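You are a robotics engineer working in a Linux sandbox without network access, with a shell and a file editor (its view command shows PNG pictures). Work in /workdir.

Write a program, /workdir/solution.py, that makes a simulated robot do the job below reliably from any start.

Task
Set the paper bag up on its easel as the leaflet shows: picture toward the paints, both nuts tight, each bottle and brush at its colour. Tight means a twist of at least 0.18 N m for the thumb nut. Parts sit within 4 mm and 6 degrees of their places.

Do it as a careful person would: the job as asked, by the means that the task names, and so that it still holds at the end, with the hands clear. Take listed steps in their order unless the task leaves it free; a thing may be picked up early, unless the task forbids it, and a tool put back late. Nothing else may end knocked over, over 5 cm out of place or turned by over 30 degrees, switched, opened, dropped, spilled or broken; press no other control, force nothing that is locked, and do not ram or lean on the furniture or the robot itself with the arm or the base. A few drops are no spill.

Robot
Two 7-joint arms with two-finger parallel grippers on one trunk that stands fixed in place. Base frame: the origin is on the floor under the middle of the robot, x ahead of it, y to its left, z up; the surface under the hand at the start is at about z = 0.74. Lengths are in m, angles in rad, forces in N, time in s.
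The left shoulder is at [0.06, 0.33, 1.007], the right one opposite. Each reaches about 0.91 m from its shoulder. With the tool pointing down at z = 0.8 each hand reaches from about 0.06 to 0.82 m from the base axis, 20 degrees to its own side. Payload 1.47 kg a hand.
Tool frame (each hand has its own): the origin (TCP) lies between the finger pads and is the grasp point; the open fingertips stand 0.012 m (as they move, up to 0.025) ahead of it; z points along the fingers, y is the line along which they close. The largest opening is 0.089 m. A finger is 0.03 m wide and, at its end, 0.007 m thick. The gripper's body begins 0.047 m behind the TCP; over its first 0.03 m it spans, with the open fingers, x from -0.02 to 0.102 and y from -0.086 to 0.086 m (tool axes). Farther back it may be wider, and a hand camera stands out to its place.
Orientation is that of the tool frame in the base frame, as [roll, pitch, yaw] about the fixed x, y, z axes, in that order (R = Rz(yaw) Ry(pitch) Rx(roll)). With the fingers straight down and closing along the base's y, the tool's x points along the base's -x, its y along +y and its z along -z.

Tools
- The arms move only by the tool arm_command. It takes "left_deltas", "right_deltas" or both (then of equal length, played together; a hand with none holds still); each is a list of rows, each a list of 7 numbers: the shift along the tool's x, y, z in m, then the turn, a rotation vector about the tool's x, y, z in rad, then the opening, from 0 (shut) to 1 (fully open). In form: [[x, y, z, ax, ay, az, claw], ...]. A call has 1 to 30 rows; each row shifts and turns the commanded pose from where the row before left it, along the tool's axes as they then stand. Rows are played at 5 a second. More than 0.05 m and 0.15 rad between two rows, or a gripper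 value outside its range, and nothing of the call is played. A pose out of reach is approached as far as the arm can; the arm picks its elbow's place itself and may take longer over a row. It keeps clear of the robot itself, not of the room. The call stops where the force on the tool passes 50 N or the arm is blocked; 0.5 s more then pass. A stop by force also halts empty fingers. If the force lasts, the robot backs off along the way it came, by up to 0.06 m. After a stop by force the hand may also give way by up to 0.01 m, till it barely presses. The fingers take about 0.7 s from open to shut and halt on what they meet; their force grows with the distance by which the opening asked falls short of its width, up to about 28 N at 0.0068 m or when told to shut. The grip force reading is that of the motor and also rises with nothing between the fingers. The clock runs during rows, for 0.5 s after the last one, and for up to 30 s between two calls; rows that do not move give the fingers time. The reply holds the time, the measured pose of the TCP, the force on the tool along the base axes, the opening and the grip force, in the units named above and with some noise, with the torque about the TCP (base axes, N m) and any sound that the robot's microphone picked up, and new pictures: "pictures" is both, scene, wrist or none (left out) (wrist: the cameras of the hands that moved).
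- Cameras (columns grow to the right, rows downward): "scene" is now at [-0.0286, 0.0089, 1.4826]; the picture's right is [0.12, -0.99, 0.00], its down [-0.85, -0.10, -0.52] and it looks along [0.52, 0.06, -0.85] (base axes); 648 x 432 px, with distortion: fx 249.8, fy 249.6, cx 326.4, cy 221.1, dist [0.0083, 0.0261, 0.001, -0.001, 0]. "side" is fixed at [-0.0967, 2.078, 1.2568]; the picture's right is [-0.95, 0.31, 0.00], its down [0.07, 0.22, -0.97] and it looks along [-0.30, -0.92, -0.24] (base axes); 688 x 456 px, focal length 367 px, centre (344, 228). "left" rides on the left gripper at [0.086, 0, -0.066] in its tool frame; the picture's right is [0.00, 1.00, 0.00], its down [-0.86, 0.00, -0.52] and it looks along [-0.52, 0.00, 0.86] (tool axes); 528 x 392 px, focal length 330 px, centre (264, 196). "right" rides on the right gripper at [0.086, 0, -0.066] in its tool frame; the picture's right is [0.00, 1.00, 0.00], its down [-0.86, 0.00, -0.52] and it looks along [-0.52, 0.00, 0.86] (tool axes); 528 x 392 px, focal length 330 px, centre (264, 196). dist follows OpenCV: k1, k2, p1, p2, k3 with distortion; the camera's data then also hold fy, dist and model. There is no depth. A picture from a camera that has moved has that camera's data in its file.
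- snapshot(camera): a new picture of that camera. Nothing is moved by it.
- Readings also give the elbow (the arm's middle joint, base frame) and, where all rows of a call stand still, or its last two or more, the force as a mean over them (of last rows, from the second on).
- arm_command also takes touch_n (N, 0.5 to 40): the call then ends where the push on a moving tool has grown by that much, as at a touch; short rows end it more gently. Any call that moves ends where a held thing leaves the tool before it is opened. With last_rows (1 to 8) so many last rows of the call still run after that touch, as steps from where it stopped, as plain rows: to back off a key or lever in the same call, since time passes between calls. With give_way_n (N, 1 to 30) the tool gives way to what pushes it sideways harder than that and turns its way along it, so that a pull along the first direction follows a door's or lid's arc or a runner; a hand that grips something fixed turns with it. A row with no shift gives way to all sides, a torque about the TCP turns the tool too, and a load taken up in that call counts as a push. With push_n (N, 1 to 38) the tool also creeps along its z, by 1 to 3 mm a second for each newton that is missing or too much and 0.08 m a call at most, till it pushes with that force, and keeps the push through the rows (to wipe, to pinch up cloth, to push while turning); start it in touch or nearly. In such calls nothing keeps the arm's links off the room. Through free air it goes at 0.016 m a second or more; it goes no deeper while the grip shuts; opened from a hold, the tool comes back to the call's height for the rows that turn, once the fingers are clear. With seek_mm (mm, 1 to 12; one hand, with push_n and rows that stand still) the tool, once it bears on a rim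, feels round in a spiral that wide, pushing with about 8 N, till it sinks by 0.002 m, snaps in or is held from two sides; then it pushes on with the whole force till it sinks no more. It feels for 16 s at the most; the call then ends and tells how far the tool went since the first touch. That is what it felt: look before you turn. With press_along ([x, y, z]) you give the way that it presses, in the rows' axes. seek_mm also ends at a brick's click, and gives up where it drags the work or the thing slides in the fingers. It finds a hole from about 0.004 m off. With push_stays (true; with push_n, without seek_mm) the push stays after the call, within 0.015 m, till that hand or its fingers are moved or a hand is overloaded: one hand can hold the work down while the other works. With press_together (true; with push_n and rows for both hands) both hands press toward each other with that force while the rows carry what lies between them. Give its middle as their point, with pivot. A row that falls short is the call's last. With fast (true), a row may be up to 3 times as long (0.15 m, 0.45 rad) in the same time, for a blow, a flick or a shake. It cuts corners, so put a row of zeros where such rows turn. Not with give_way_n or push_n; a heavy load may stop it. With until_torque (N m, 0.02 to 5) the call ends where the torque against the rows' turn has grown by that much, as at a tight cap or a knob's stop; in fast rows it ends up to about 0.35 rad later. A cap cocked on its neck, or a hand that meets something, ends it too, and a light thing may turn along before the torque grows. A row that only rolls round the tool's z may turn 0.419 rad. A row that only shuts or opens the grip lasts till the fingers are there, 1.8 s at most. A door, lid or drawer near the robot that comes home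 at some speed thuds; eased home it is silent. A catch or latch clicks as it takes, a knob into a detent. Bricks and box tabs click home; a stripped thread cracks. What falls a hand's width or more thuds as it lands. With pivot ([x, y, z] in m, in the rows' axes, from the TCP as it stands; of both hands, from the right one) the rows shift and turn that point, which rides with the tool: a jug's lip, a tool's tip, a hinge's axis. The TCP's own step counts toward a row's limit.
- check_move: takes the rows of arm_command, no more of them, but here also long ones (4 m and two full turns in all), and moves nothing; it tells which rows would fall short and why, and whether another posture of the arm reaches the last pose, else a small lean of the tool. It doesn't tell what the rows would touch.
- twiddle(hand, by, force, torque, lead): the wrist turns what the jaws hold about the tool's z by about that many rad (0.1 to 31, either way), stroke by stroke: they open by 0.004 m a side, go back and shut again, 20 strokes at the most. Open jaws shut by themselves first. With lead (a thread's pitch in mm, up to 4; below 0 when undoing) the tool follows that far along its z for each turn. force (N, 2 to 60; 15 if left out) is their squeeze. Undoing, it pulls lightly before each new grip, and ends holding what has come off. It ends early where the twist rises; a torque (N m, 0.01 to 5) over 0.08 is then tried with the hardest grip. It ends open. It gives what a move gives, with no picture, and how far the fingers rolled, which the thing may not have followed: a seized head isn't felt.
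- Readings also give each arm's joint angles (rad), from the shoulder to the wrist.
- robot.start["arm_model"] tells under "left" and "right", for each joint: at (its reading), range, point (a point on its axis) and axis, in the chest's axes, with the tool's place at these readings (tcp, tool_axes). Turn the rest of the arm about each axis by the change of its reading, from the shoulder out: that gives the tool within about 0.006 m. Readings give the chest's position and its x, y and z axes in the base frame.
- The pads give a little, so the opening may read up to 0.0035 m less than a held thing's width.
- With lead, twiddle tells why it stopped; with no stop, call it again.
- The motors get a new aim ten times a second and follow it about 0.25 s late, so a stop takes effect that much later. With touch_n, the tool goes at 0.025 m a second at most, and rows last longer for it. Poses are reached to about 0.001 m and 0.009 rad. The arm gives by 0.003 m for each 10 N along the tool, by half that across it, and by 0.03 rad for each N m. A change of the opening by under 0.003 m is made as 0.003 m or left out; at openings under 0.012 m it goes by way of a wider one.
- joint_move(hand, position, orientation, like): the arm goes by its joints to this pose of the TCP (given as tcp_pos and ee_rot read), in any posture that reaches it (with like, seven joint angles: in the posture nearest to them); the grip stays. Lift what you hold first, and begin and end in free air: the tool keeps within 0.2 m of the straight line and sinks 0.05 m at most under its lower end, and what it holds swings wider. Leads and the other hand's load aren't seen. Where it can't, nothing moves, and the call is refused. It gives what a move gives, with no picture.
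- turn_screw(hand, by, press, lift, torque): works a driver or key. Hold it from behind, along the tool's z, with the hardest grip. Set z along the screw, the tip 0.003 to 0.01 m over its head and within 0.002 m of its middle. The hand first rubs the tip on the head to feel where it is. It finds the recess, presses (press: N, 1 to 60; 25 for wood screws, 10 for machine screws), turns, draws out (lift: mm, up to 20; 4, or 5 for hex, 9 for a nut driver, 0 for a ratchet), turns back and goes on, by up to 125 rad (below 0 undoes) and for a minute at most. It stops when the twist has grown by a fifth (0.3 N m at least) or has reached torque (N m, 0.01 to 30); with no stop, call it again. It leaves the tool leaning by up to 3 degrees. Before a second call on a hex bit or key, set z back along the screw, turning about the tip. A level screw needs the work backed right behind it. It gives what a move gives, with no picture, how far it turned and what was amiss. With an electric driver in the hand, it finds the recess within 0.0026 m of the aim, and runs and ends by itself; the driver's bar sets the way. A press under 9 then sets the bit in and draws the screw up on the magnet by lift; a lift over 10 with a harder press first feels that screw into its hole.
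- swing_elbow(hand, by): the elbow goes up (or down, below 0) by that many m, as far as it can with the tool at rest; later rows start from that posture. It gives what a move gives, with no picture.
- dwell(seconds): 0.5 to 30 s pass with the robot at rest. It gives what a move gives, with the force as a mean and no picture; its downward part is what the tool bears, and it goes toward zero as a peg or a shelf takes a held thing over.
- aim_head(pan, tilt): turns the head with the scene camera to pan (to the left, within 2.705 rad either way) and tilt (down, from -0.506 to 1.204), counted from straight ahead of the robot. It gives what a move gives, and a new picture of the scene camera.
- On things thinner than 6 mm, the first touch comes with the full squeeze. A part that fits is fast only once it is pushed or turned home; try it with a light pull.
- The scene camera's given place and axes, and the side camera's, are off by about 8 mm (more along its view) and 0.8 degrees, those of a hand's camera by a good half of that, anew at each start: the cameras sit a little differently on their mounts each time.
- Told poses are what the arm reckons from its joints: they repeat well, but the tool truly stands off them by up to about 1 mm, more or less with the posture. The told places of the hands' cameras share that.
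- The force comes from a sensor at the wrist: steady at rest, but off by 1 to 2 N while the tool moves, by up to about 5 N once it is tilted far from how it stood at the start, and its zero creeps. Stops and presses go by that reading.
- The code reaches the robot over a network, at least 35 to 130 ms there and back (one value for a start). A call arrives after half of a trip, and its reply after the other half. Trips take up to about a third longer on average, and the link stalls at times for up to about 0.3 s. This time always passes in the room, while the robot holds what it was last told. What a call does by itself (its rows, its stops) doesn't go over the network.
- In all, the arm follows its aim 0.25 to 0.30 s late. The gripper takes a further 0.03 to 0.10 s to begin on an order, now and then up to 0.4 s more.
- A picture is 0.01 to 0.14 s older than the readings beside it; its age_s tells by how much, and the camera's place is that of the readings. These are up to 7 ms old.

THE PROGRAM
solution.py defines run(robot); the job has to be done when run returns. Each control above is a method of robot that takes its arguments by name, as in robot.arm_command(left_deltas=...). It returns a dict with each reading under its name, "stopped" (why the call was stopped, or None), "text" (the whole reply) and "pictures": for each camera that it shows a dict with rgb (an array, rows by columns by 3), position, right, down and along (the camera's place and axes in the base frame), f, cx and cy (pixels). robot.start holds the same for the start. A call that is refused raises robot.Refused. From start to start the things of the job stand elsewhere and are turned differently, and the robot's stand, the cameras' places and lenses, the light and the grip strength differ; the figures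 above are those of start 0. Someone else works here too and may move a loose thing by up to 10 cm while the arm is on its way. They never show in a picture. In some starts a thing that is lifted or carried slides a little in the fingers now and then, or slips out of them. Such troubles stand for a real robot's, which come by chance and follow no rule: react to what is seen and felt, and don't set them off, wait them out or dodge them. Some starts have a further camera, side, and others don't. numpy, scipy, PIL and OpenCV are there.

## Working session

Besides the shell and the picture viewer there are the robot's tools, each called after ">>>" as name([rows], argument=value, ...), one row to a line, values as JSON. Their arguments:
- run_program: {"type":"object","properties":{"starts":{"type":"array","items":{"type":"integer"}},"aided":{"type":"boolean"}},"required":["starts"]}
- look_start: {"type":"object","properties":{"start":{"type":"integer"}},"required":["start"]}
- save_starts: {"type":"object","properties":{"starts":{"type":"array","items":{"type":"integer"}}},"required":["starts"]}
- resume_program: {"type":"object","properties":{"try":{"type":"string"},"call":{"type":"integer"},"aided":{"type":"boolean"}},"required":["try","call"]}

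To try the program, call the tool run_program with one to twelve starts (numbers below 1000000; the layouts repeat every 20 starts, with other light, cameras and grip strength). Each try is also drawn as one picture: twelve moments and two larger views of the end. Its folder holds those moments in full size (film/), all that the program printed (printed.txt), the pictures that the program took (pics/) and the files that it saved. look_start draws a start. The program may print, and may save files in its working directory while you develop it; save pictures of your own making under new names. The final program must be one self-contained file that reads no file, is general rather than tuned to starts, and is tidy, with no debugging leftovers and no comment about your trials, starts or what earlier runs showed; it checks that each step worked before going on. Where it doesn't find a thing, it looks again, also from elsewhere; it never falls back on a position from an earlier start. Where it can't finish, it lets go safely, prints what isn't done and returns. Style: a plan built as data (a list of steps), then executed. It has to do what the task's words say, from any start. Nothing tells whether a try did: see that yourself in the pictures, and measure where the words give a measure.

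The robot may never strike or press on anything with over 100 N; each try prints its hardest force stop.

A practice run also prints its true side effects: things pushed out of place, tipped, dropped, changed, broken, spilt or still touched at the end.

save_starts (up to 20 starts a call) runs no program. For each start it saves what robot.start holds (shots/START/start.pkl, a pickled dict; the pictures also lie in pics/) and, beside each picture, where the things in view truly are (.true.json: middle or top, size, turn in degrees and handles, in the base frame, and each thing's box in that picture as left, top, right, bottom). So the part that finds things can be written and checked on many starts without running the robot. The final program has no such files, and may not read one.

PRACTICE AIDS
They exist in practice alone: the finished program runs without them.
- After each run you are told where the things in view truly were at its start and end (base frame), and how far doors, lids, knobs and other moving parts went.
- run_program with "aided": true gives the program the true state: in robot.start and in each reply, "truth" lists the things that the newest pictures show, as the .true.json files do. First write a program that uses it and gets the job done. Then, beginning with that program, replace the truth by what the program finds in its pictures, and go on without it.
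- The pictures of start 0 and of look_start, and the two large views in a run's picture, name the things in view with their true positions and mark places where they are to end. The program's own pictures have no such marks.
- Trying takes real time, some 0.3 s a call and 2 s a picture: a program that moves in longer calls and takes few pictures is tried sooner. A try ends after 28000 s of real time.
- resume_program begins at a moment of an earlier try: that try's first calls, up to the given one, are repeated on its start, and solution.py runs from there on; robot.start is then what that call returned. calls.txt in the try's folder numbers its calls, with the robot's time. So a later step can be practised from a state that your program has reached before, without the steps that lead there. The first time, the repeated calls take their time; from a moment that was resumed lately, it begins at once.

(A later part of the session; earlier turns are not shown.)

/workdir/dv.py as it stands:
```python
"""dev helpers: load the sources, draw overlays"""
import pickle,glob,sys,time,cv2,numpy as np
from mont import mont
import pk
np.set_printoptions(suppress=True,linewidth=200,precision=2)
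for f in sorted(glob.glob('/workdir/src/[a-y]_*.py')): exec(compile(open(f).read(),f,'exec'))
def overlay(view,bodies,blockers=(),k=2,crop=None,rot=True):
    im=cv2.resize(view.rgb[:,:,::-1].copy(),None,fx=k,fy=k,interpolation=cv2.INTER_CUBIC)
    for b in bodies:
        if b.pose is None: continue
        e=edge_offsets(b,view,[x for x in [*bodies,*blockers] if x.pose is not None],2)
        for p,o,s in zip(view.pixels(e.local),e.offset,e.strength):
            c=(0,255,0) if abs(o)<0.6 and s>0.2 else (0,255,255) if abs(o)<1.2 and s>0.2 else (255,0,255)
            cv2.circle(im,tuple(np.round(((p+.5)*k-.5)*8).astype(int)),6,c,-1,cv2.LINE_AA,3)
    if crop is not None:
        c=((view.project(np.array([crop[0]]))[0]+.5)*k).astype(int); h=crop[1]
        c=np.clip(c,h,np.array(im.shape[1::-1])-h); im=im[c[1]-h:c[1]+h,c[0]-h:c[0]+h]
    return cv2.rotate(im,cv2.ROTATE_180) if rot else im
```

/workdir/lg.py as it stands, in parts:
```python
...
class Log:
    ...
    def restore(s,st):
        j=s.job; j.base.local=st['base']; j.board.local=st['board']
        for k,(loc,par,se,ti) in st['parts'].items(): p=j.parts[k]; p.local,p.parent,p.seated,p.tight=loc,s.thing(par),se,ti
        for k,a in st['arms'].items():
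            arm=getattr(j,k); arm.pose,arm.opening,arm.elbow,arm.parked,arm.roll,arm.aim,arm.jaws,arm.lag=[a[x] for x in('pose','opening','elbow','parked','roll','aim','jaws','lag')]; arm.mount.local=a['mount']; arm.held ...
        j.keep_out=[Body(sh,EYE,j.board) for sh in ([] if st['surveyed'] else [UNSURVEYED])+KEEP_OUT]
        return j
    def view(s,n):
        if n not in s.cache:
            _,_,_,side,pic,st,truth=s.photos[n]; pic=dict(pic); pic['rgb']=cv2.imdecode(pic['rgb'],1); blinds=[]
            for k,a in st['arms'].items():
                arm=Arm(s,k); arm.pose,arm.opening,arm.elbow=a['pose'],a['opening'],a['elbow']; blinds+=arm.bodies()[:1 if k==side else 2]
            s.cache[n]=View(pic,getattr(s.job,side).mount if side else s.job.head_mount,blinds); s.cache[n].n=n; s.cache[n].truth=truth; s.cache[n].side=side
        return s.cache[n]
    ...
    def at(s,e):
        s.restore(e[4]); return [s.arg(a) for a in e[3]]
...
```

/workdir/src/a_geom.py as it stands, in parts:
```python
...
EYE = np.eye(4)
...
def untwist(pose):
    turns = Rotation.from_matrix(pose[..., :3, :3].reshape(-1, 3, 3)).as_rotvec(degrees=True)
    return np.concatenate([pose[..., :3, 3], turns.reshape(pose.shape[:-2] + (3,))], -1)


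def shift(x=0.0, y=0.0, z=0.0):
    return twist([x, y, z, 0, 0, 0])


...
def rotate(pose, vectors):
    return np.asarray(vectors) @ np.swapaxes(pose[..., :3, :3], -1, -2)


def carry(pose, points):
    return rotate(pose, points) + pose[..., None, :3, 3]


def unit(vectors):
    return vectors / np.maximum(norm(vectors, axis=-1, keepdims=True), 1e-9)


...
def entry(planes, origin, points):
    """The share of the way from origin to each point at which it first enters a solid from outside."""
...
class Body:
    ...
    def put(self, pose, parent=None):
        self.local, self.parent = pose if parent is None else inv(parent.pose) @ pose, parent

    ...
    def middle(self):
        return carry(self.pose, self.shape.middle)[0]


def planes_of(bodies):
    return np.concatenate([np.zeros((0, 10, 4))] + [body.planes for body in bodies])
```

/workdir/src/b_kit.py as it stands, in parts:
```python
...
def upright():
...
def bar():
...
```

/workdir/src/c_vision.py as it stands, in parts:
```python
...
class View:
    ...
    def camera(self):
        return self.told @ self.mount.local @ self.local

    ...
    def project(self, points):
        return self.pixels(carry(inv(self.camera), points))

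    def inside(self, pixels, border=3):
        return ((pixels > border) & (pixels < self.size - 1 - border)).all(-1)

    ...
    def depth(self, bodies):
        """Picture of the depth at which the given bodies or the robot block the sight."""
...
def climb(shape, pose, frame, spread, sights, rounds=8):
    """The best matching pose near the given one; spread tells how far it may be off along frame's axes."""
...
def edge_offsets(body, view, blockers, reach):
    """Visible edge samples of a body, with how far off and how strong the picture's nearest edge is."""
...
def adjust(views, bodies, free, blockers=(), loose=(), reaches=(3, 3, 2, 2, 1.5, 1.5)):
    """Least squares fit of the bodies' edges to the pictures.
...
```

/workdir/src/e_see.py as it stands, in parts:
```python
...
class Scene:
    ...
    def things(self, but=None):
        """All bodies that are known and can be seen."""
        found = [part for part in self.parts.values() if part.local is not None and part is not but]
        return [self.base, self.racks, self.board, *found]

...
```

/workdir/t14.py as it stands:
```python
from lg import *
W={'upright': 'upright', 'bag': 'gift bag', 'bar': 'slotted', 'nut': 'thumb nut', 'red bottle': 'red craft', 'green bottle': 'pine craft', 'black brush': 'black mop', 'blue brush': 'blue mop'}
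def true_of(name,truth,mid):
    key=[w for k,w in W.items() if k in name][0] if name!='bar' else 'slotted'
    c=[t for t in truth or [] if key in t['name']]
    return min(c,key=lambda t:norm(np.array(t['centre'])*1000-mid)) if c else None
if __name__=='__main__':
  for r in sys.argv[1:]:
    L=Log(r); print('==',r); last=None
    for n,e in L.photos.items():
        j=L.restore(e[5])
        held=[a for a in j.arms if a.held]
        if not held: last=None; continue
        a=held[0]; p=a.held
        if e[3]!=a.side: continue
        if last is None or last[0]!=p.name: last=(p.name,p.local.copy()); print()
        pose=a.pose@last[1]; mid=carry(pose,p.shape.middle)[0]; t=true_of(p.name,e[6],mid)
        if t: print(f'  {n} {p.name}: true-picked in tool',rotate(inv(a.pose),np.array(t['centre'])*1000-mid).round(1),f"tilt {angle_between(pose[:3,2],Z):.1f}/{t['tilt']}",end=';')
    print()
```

View /workdir/v/a.png

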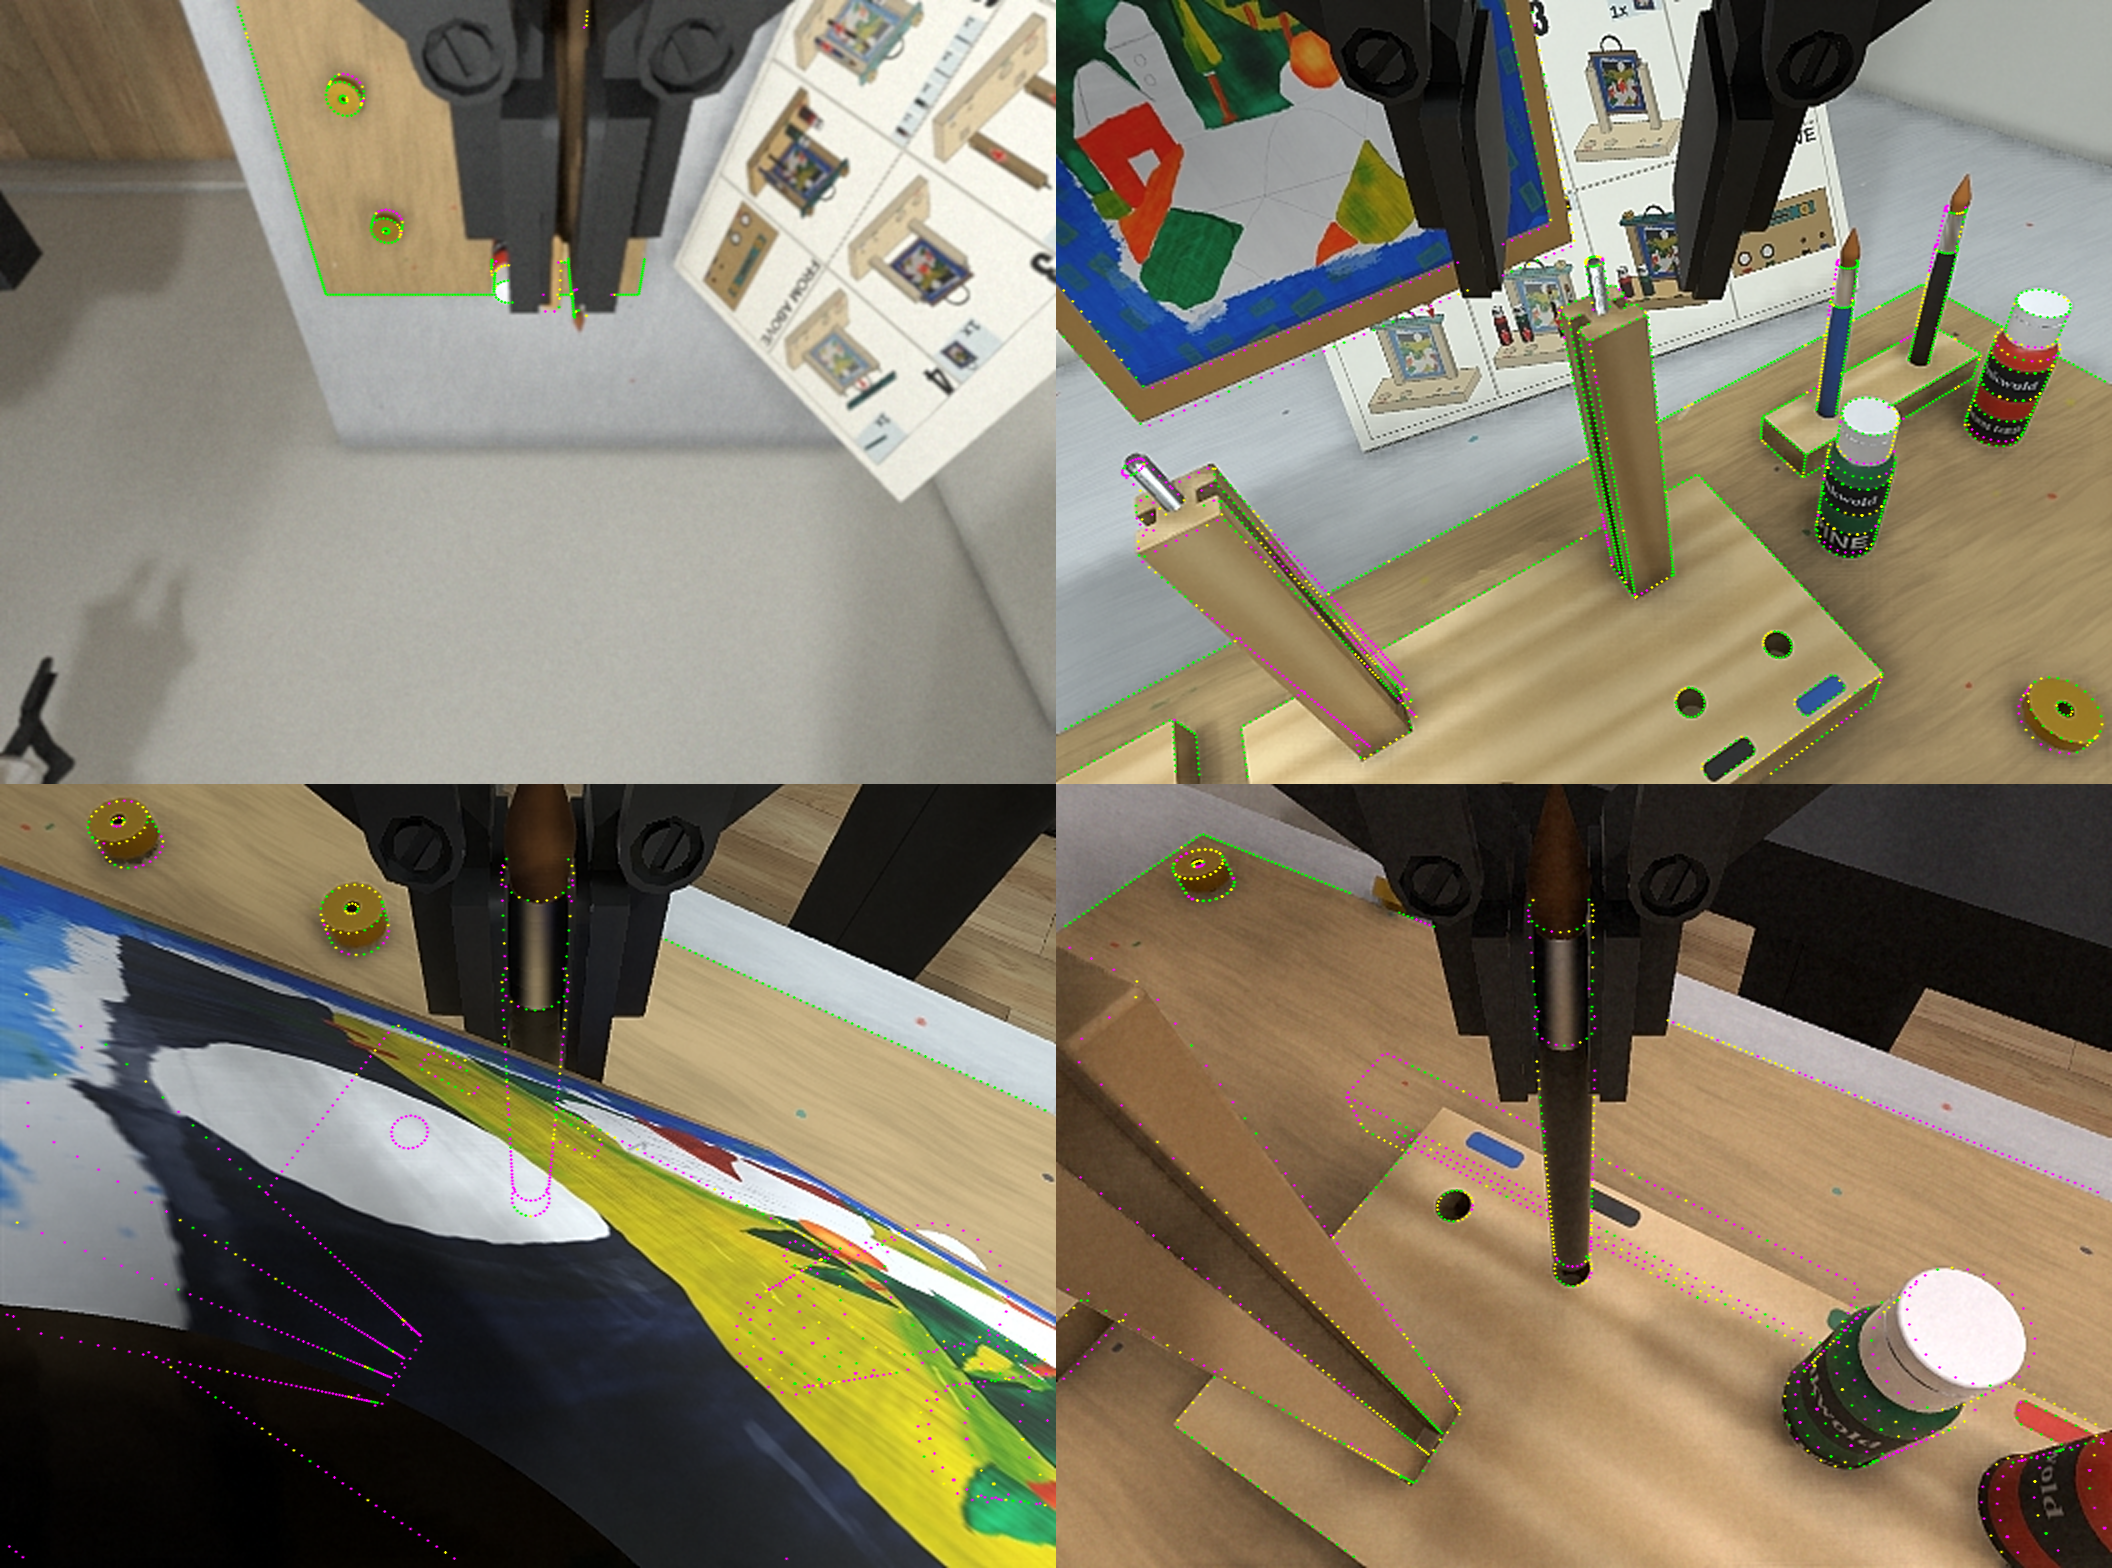

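```bash
cd /workdir && cat > t15.py <<'E'
"""benchmark: local fit from the as-picked hold, versus wide alternatives"""
from lg import *
from t14 import true_of
def support(body,views,bodies):
    f=[edge_offsets(body,v,bodies,2) for v in views]
    return sum(e.length@(np.minimum(3*e.strength,1)*np.exp(-e.offset**2)) for e in f),sum(e.length.sum() for e in f)
def fit(j,part,views,frame,spread,reaches=(3,3,2,2,1.5,1.5)):
    frames=[e for e in j.parts.values() if e.parent is j.base and e is not part and e.kind in (upright(),bar())]
    free={j.base:(j.base.pose,(0.7,0.7,0.1,0.01,0.01,0.2)),part:(frame,spread),**{e:(e.pose,(0.25,0.25,0.1,0.2,0.2,0.3)) for e in frames}}
    return adjust(views,[j.base,part,*frames],free,j.things(),dict.fromkeys(views,VIEW_PLAY),reaches)[part]
for r in sys.argv[1:]:
    L=Log(r); print('==',r); last=None
    for e in L.vis:
        if e[2]!='gauge': last=None; continue
        part,views,frame,spread=L.at(e); j=L.job
        if not isinstance(part.parent,Arm): last=None; continue
        if last is None or last[0]!=part.name: last=(part.name,part.local.copy(),j.base.local.copy())
        arm=part.parent; part.local=last[1].copy(); j.base.local=last[2]; p0=part.pose
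        for v in views: v.local=EYE
        fit(j,part,views,frame,(1,0.7,1,0.3,0.6,0.3)); g,l=support(part,views,j.things()); near=part.pose
        rel=lambda p: untwist(inv(frame)@p@inv(p0)@frame)
        foot=rotate(inv(arm.pose),near[:3,3]-p0[:3,3])
        around=[(v,v.depth(j.things(part))) for v in views]
        pose,_=climb(part.shape,near,frame,(5,0.5,10,0.3,4,0.3),around,12); part.put(pose,part.parent)
        fit(j,part,views,frame,(1,0.7,1,0.3,0.6,0.3)); g2,l2=support(part,views,j.things())
        print(f'{part.name[:12]:12s}',[v.n for v in views],'foot',foot.round(1),f'{g:.0f}/{l:.0f}={g/max(l,1):.2f}','| alt',rel(part.pose)[[0,2,4]].round(1),f'{g2:.0f}/{l2:.0f}={g2/max(l2,1):.2f}')
E
(python t15.py 012_start12 012_start0 > v/o1.txt &  python t15.py 012_start7 012_start18 > v/o2.txt; wait); cat v/o1.txt v/o2.txt | cut -c1-130
```

```text
== 012_start12
right uprigh [17] foot [-0.7  0.1  0.5] 964/1296=0.74 | alt [-1.7  1.3  2.2] 950/1321=0.72
right uprigh [18] foot [-0.5 -0.  -0.2] 1041/1293=0.80 | alt [-1.9  0.6  2. ] 1001/1323=0.76
right uprigh [20, 21] foot [-0.3 -0.  -0.2] 1114/1445=0.77 | alt [-1.4  0.1  0.3] 1275/1654=0.77
left upright [25] foot [-0.9 -0.1 -0.1] 558/705=0.79 | alt [-0.   0.5  1.1] 501/713=0.70
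left upright [26] foot [-0.8 -0.2 -0.2] 560/705=0.79 | alt [-0.6  0.  -0. ] 564/705=0.80
left upright [27] foot [-1. -0.  0.] 557/705=0.79 | alt [-0.5  0.1 -0.1] 559/705=0.79
left upright [28] foot [-1.   0.   0.1] 553/705=0.79 | alt [-0.2  0.  -0.2] 555/704=0.79
left upright [29] foot [ 0.5 -0.1  0.1] 544/707=0.77 | alt [-0.6  0.3  0.4] 544/708=0.77
red bottle   [37] foot [-0.2  0.4  0.8] 549/966=0.57 | alt [ 1.6 -0.9 -1.6] 419/946=0.44
red bottle   [38] foot [-0.1  0.4  0.5] 552/955=0.58 | alt [-0.3  0.4  0.2] 558/943=0.59
green bottle [41] foot [0.5 0.1 0.1] 523/976=0.54 | alt [-0.9  0.3  0.8] 527/977=0.54
green bottle [42] foot [ 0.5 -0.2  0.1] 486/946=0.51 | alt [-2.4  1.3  2.5] 524/965=0.54
black brush  [51] foot [-0.3 -0.1  0.5] 278/492=0.57 | alt [-8.7  8.9  5.8] 303/488=0.62
black brush  [53, 54] foot [ 0.7  1.  -0.1] 388/775=0.50 | alt [0.1 0.6 0.9] 407/775=0.52
black brush  [55, 56] foot [ 1.1  0.8 -0.4] 384/738=0.52 | alt [ 1.8  6.9 -0. ] 367/682=0.54
blue brush   [60] foot [-0.4  0.4  0.3] 271/492=0.55 | alt [-11.1  16.1   6.2] 305/468=0.65
blue brush   [61] foot [-0.7  0.4  0.3] 277/491=0.56 | alt [-11.6  18.6   5.9] 288/417=0.69
== 012_start0
right uprigh [17] foot [-0.8  0.8  0.5] 880/1220=0.72 | alt [-2.8 -1.3  2.7] 799/1241=0.64
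right uprigh [18] foot [-0.5  1.   0.6] 952/1223=0.78 | alt [-1.6  2.   3.8] 800/1291=0.62
right uprigh [19] foot [-1.   0.5  0.9] 945/1235=0.76 | alt [-2.3  2.5  5.5] 744/1529=0.49
right uprigh [20] foot [-0.9  0.5  0.7] 929/1232=0.75 | alt [-2.1  1.8  4.2] 805/1507=0.53
red bottle   [30] foot [-0.1 -0.6  0.2] 659/971=0.68 | alt [-0.6  0.2  0.4] 654/975=0.67
red bottle   [31] foot [-0.3 -0.7  0.4] 671/987=0.68 | alt [-0.7  0.4  0.5] 671/987=0.68
green bottle [34] foot [-0.5  0.8  0.2] 555/969=0.57 | alt [-1.3  0.1  0.5] 626/971=0.64
green bottle [35] foot [-0.3  0.6  0.3] 496/916=0.54 | alt [-1.6  0.3  1.2] 576/920=0.63
black brush  [38] foot [ 0.2 -0.5  0.4] 357/495=0.72 | alt [-13.5  11.5   5.5] 302/480=0.63
black brush  [39] foot [ 0.  -0.7  0.5] 350/495=0.71 | alt [ 1.5 -0.7 -0.3] 324/498=0.65
blue brush   [42] foot [-0.6  0.1  0.2] 281/424=0.66 | alt [-1.4 -0.1 -2.7] 238/394=0.60
blue brush   [44, 45] foot [ 2.1  0.  -0.8] 400/639=0.63 | alt [0.4 6.1 1.3] 399/645=0.62
blue brush   [46, 47] foot [ 2.4  0.3 -1.2] 332/515=0.65 | alt [ 2.2 -9.2 -0.1] 317/487=0.65
== 012_start7
right uprigh [17] foot [-0.6  0.1  0.2] 1093/1495=0.73 | alt [6.2 9.4 2.9] 1048/1639=0.64
right uprigh [19, 20] foot [-0.8  0.4  1.1] 1476/2051=0.72 | alt [ 8.6 13.   0.6] 1569/2328=0.67
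right uprigh [21, 22] foot [-0.6  0.2  0.7] 1397/1968=0.71 | alt [-0.9  0.8  0.1] 1411/1974=0.71
right uprigh [23, 24] foot [-0.9  0.1  0.8] 1301/2038=0.64 | alt [11.3 16.1  0.5] 1334/2263=0.59
left upright [28] foot [0.5 1.3 0.2] 456/648=0.70 | alt [-0.   0.3  0.9] 444/659=0.67
left upright [29] foot [ 0.   1.  -0.2] 446/652=0.68 | alt [ 0.4 -0.1  0.6] 442/658=0.67
bag          [32] foot [-0.3 -0.1 -0.6] 21/37=0.55 | alt [  0.6 -40.3   7.9] 46/77=0.59
bag          [34, 35] foot [ 0.8 -0.6 -0.5] 721/794=0.91 | alt [ 1.1 -0.8  0. ] 719/790=0.91
bag          [36, 37] foot [ 0.6 -0.6 -0.4] 697/755=0.92 | alt [ 0.8 -0.3 -0.1] 697/756=0.92
bag          [38, 39] foot [ 0.8 -0.5 -0.3] 887/951=0.93 | alt [ 0.9 -0.2 -0. ] 884/951=0.93
red bottle   [46] foot [-0.1 -0.8 -0.6] 346/905=0.38 | alt [-1.8 15.1 -2.7] 613/921=0.66
red bottle   [47] foot [-0.4 -0.3 -0. ] 323/897=0.36 | alt [-1.3 14.8 -3.1] 615/920=0.67
red bottle   [48] foot [-0.1 -0.5 -0.2] 347/910=0.38 | alt [-1.4 15.3 -3. ] 631/920=0.69
green bottle [52] foot [-0.4  0.2 -1. ] 626/1010=0.62 | alt [-1.1 -0.6  0.3] 626/1010=0.62
green bottle [53] foot [-1.5  0.   0.7] 644/1035=0.62 | alt [-1.5 -0.3 -0. ] 645/1009=0.64
black brush  [56] foot [-0.3 -0.6  0. ] 219/460=0.48 | alt [  3.8 -25.6 -15.8] 162/293=0.55
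black brush  [58, 59] foot [ 1.3 -0.4 -0. ] 345/736=0.47 | alt [  5.2 -22.7  -0.1] 247/528=0.47
black brush  [60, 61] foot [ 0.  -0.4  0.2] 483/956=0.50 | alt [-6.6 -8.4  2.5] 497/927=0.54
black brush  [62, 63] foot [-2.  -1.   0.6] 486/905=0.54 | alt [-8.2 -3.5  2.2] 572/947=0.60
black brush  [64] foot [-1.1 -0.6  0.1] 273/460=0.59 | alt [-7.3  2.3  0.8] 283/459=0.62
black brush  [66, 67] foot [-2.  -0.8 -0. ] 368/739=0.50 | alt [ 1.   4.4 -3.3] 417/730=0.57
black brush  [68] foot [-2.  -0.1 -0.1] 264/459=0.58 | alt [-8.8 -5.4  3.8] 290/487=0.60
black brush  [69] foot [-0.4 -0.1  0.1] 277/464=0.60 | alt [-6.3  0.7  3.7] 272/479=0.57
black brush  [70] foot [ 1.2 -0.1  0.1] 294/467=0.63 | alt [-9.3 -8.   4.1] 272/414=0.66
black brush  [72, 73] foot [-0.6 -0.5  0.9] 331/756=0.44 | alt [ 1.2  3.3 -6.4] 452/719=0.63
black brush  [74] foot [-0.4 -0.4  0.4] 252/459=0.55 | alt [ -1.2 -10.8  -0.4] 273/488=0.56
black brush  [76, 77] foot [-0.9 -0.6  0.5] 325/757=0.43 | alt [ 3.2 -1.4 -9.2] 390/711=0.55
black brush  [78, 79] foot [-0.7 -0.5  0. ] 307/785=0.39 | alt [ 0.5  4.6 -9.5] 398/699=0.57
black brush  [80, 81] foot [-0.2 -0.6  0.3] 314/750=0.42 | alt [ 2.4 -0.7 -9.2] 381/677=0.56
== 012_start18
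right uprigh [17] foot [-0.4  0.   0.4] 944/1243=0.76 | alt [-2.1  1.6  2.3] 881/1274=0.69
right uprigh [18] foot [-0.2  0.1  0.8] 956/1247=0.77 | alt [-1.7  1.7  2.4] 847/1272=0.67
right uprigh [19] foot [-0.   0.2  0.8] 1007/1248=0.81 | alt [-2.2  2.3  2.8] 900/1275=0.71
left upright [23] foot [-0.8  0.4  0.6] 984/1245=0.79 | alt [-2.1  1.7  2.5] 911/1272=0.72
left upright [24] foot [0.9 0.1 0.7] 1029/1252=0.82 | alt [-2.2  1.2  1. ] 1047/1253=0.84
bag          [27] foot [ 0.6  0.  -0.2] 120/156=0.77 | alt [19.7  4.   2. ] 516/1100=0.47
bag          [29, 30] foot [ 0.8 -0.5  0.5] 903/967=0.93 | alt [-0.9 -0.2  0.7] 907/967=0.94
red bottle   [32] foot [-0.   0.1  1.3] 574/878=0.65 | alt [ 0.2  1.2 -0. ] 569/878=0.65
red bottle   [33] foot [0.1 0.  1.4] 600/879=0.68 | alt [ 0.3  1.4 -0.1] 599/879=0.68
green bottle [36] foot [-0.2  0.2  0.9] 512/908=0.56 | alt [-2.4  2.2  1.8] 540/908=0.59
green bottle [37] foot [-0.9  0.3  2.9] 553/903=0.61 | alt [-3.7  4.3  5.2] 532/913=0.58
black brush  [40] foot [-0.9  0.6  0.8] 363/513=0.71 | alt [-9.4  8.6  6.2] 377/510=0.74
black brush  [41] foot [-0.7  0.4  0.4] 348/516=0.68 | alt [-5.9  5.2  1.7] 353/506=0.70
black brush  [42] foot [-1.1  0.5  0.6] 304/514=0.59 | alt [-9.4  7.3  3. ] 365/503=0.73
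black brush  [43] foot [-1.3  0.5  0.6] 305/514=0.59 | alt [-10.1   7.1   3.4] 368/506=0.73
black brush  [44] foot [-0.2  0.4  0.3] 285/516=0.55 | alt [-7.1  6.2  3.6] 335/478=0.70
blue brush   [50] foot [ 0.1  0.1 -0.4] 312/500=0.62 | alt [-7.8  6.2  3.4] 365/530=0.69
blue brush   [51] foot [-0.1  0.3 -0.5] 317/500=0.63 | alt [-13.1   6.7   6.7] 338/504=0.67
blue brush   [52] foot [-0.2 -0.  -0.4] 344/499=0.69 | alt [-6.6  4.8  2.8] 369/508=0.73
blue brush   [53] foot [ 0.1  0.3 -0.7] 328/500=0.65 | alt [-9.3  6.6  0.8] 328/531=0.62
```

```bash
cd /workdir && cat > t11.py <<'E'
from lg import *
ims=[]
def crop(L,n,name,h=330,k=3,hold=None,z=None):
    j=L.restore(L.photos[n][5]); p=j.parts[name]; v=L.view(n)
    if hold: L.restore(L.photos[hold][5]); loc=p.local; L.restore(L.photos[n][5]); p.local=loc
    adjust([v],[p],{p:(p.pose,(.7,.7,.7,.3,.3,.3))},j.things())
    c=p.middle if z is None else carry(p.pose,(0,0,z))[0]
    a=overlay(v,[p],j.things(),k=k,crop=(c,h)); b=overlay(v,[],[],k=k,crop=(c,h))
    return np.hstack([b[:,h//2:-h//2],a[:,h//2:-h//2]])
L=Log('012_start0'); ims+=[crop(L,38,'black brush',z=105,h=480),crop(L,44,'blue brush',hold=42,h=480)]
L=Log('012_start18'); ims+=[crop(L,50,'blue brush',z=105,h=480),crop(L,36,'green bottle',z=75,h=480)]
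cv2.imwrite('v/a.png',np.vstack([np.hstack(ims[:2]),np.hstack(ims[2:])]))
E
python t11.py | cut -c1-3000
```

```text
(no output)
```

View /workdir/v/a.png

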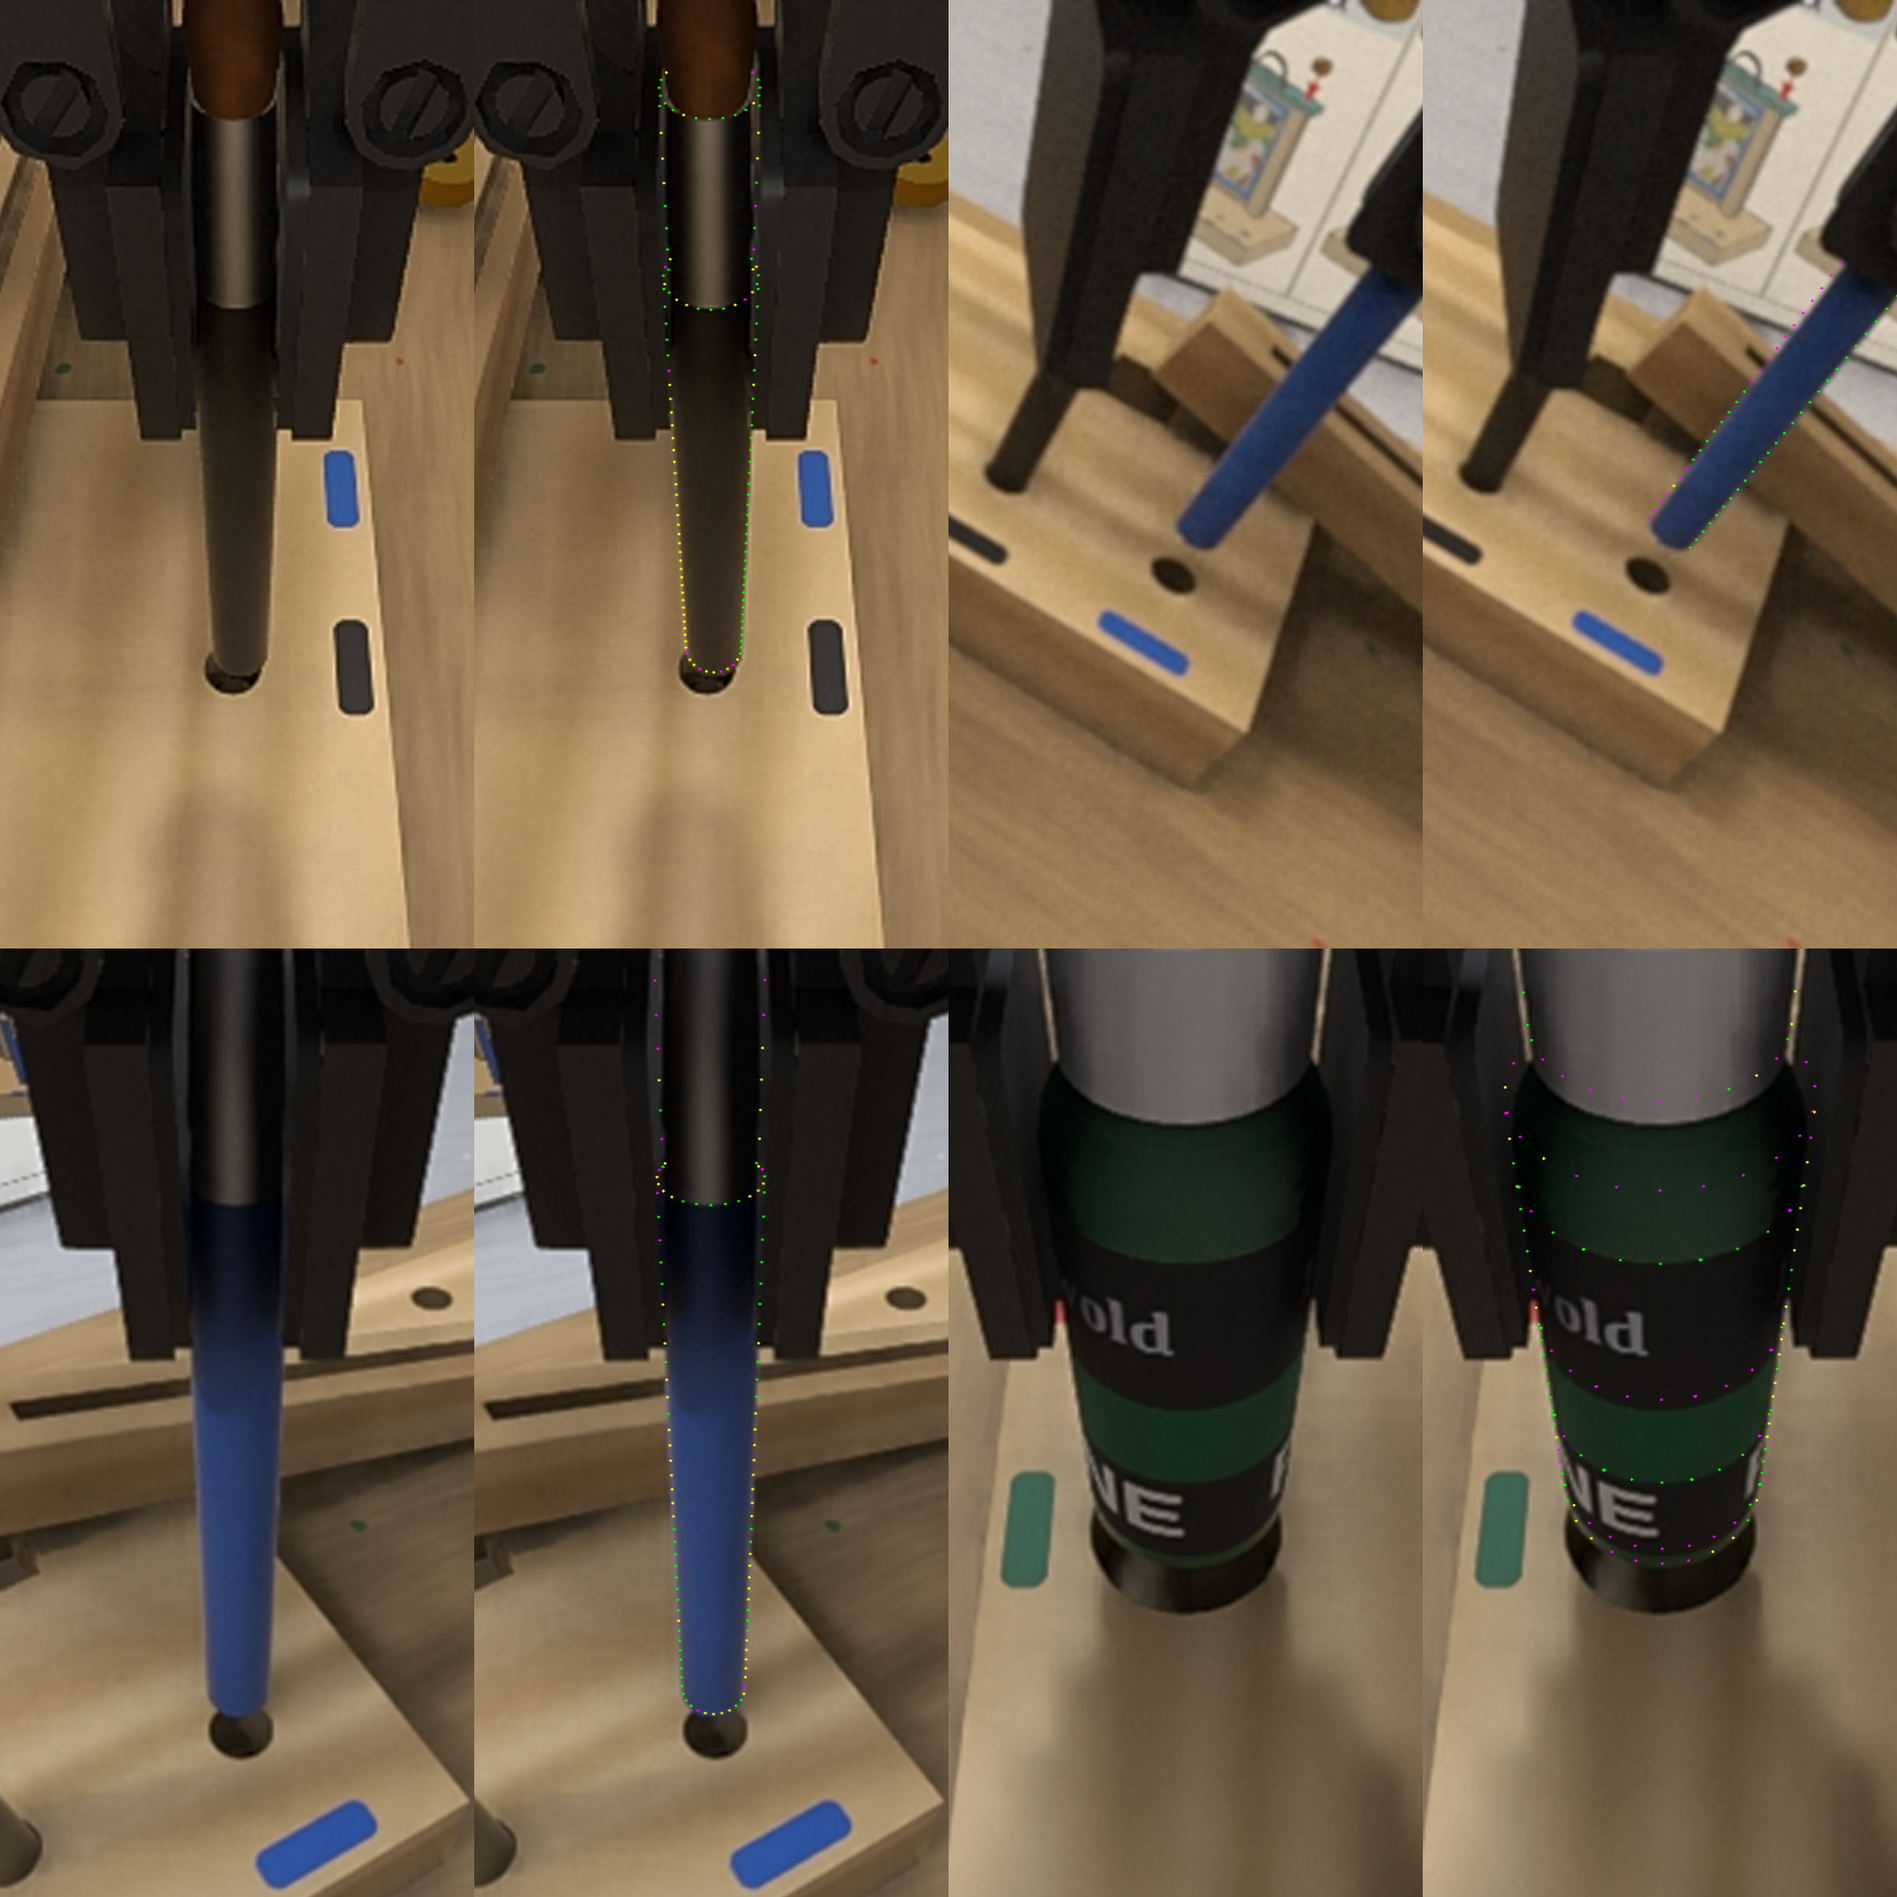

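```bash
cd /workdir && cat > t16.py <<'E'
from lg import *
from t14 import true_of
import collections
runs=[f'011_start{k}' for k in (0,1,3,7,8,10,16,17)]+[f'012_start{k}' for k in (12,0,7,3)]
prof=collections.defaultdict(list); rad=collections.defaultdict(list)
for r in runs:
    L=Log(r)
    picks=[e for e in L.vis if e[2]=='resight']
    if not picks: 
        continue
    j=L.restore(picks[0][4]); state=picks[0][4]
    for name,R in (('red bottle',15.8),('green bottle',15.8),('black brush',5.5),('blue brush',5.5)):
        j=L.restore(state); p=j.parts[name]
        if p.local is None or p.pose[2,2]<0.99: continue
        views=[L.view(n) for n in range(2,16)]+[L.at(e)[1] for e in picks if e[3][0][1]==name][:1]
        j=L.restore(state)
        for v in views:
            keep=p.local; 
            if not v.inside(v.project(carry(p.pose,[(0,0,0),(0,0,100)])),8).all(): continue
            eye=v.camera[:3,3]
            if norm(eye-p.middle)>420: continue
            adjust([v],[p],{p:(shift(*p.middle),(1,1,.01,.01,.01,.01))},j.things())
            pose=p.pose; p.local=keep
            to=unit((eye-pose[:3,3])*[1,1,0]); side=np.cross(Z,to); zs=np.arange(-4,152 if 'brush' in name else 104,0.25)
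            elev=np.degrees(np.arctan2(eye[2]-p.middle[2],norm((eye-p.middle)[:2])))
            if elev>68: continue
            rr=np.where((zs>77)&('bottle' in name),12.5,R)
            pts=pose[:3,3]+zs[:,None]*Z+rr[:,None]*to
            free=entry(planes_of(j.things(p)+v.blinds)-[0,0,0,1],eye,pts)>1
            px=v.project(pts).astype(np.float32); col=cv2.remap(v.rgb.astype(np.float32),px[None],None,cv2.INTER_CUBIC)[0]; col[~free]=np.nan
            prof[name].append(col)
            # silhouette half width
            ts=np.arange(-22,22,.1)
            for z in np.arange(5,zs[-1]-8,5):
                pts=pose[:3,3]+z*Z+ts[:,None]*side
                if (entry(planes_of(j.things(p)+v.blinds)-[0,0,0,2],eye,pts[::20])<1).any(): continue
                c=cv2.remap(v.rgb.astype(np.float32),v.project(pts).astype(np.float32)[None],None,cv2.INTER_CUBIC)[0]
                g=norm(np.gradient(cv2.GaussianBlur(c,(1,0),sigmaX=0.1,sigmaY=4),axis=0),axis=1); R0=12.5 if ('bottle' in name and z>77) else R
                a=np.where(abs(ts+R0)<2.2,g,0).argmax(); b=np.where(abs(ts-R0)<2.2,g,0).argmax()
                rad[name,z].append(ts[b]-ts[a])
import warnings; warnings.simplefilter('ignore')
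for name,cols in prof.items():
    cols=np.array(cols); zs=np.arange(-4,152 if 'brush' in name else 104,0.25)
    g=np.nanmean(norm(np.gradient(cols,axis=1),axis=2),0)
    pk_=[(zs[i],round(g[i],1)) for i in range(4,len(g)-4) if g[i]==np.nanmax(g[i-4:i+5]) and g[i]>1.0]
    print(name,len(cols),[(float(a),float(b)) for a,b in pk_])
    print('   widths',{int(z):round(float(np.median(w)),1) for (n,z),w in rad.items() if n==name and len(w)>4})
E
python t16.py
```

```text
red bottle 11 [(2.0, 7.5), (5.0, 4.599999904632568), (13.0, 6.699999809265137), (18.25, 7.400000095367432), (24.5, 7.5), (40.5, 7.5), (50.25, 13.600000381469727), (54.75, 13.0), (63.75, 10.899999618530273), (77.25, 42.20000076293945), (92.25, 7.0), (94.0, 7.099999904632568), (99.5, 12.699999809265137)]
   widths {5: 30.6, 10: 31.7, 15: 32.4, 20: 32.3, 25: 31.7, 30: 30.3, 35: 31.6, 40: 30.5, 45: 30.9, 50: 32.0, 55: 32.4, 60: 32.5, 65: 31.9, 70: 31.1, 75: 28.3, 80: 25.8, 85: 25.9, 90: 24.9, 95: 25.1}
green bottle 13 [(2.25, 8.600000381469727), (6.25, 3.299999952316284), (10.75, 7.599999904632568), (13.25, 6.5), (15.25, 6.400000095367432), (22.25, 13.800000190734863), (40.75, 3.5999999046325684), (51.0, 11.0), (53.25, 5.0), (56.25, 7.0), (64.25, 6.400000095367432), (73.25, 1.0), (77.25, 24.600000381469727), (92.75, 5.0), (94.5, 4.699999809265137), (100.25, 16.200000762939453)]
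   widths {5: 30.7, 10: 31.3, 15: 31.4, 20: 31.6, 25: 31.5, 30: 31.7, 35: 31.7, 40: 32.1, 45: 31.5, 50: 31.9, 55: 32.2, 60: 32.3, 65: 32.0, 70: 30.8, 75: 29.6, 80: 26.0, 85: 25.7, 90: 24.0, 95: 25.1}
black brush 15 [(19.0, 7.400000095367432), (102.25, 6.099999904632568), (104.5, 9.5), (120.25, 1.0), (128.5, 5.199999809265137), (131.75, 4.599999904632568), (135.5, 1.899999976158142), (137.5, 1.600000023841858), (143.25, 1.0), (147.75, 1.399999976158142)]
   widths {25: 11.3, 30: 11.3, 35: 11.3, 40: 11.3, 45: 11.3, 50: 11.4, 55: 11.4, 60: 11.4, 65: 11.4, 70: 11.3, 75: 11.4, 80: 11.4, 85: 11.2, 90: 10.9, 95: 10.5, 100: 10.5, 105: 10.3, 110: 9.9, 115: 9.7, 120: 9.3, 125: 8.2, 130: 8.6, 135: 9.6, 140: 8.0, 20: 12.2}
blue brush 15 [(19.75, 3.5999999046325684), (103.0, 9.199999809265137), (120.25, 2.0), (123.5, 1.100000023841858), (125.0, 1.100000023841858), (129.75, 10.100000381469727), (136.0, 2.200000047683716), (138.75, 1.600000023841858), (141.75, 1.100000023841858), (148.75, 1.2000000476837158)]
   widths {20: 11.7, 25: 11.3, 30: 11.2, 35: 11.4, 40: 11.4, 45: 11.4, 50: 11.4, 55: 11.4, 60: 11.5, 65: 11.4, 70: 11.6, 75: 11.6, 80: 11.5, 85: 11.3, 90: 11.1, 95: 10.5, 100: 10.6, 105: 9.3, 110: 10.1, 115: 9.8, 120: 9.3, 125: 8.5, 130: 8.9, 135: 9.6}
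```

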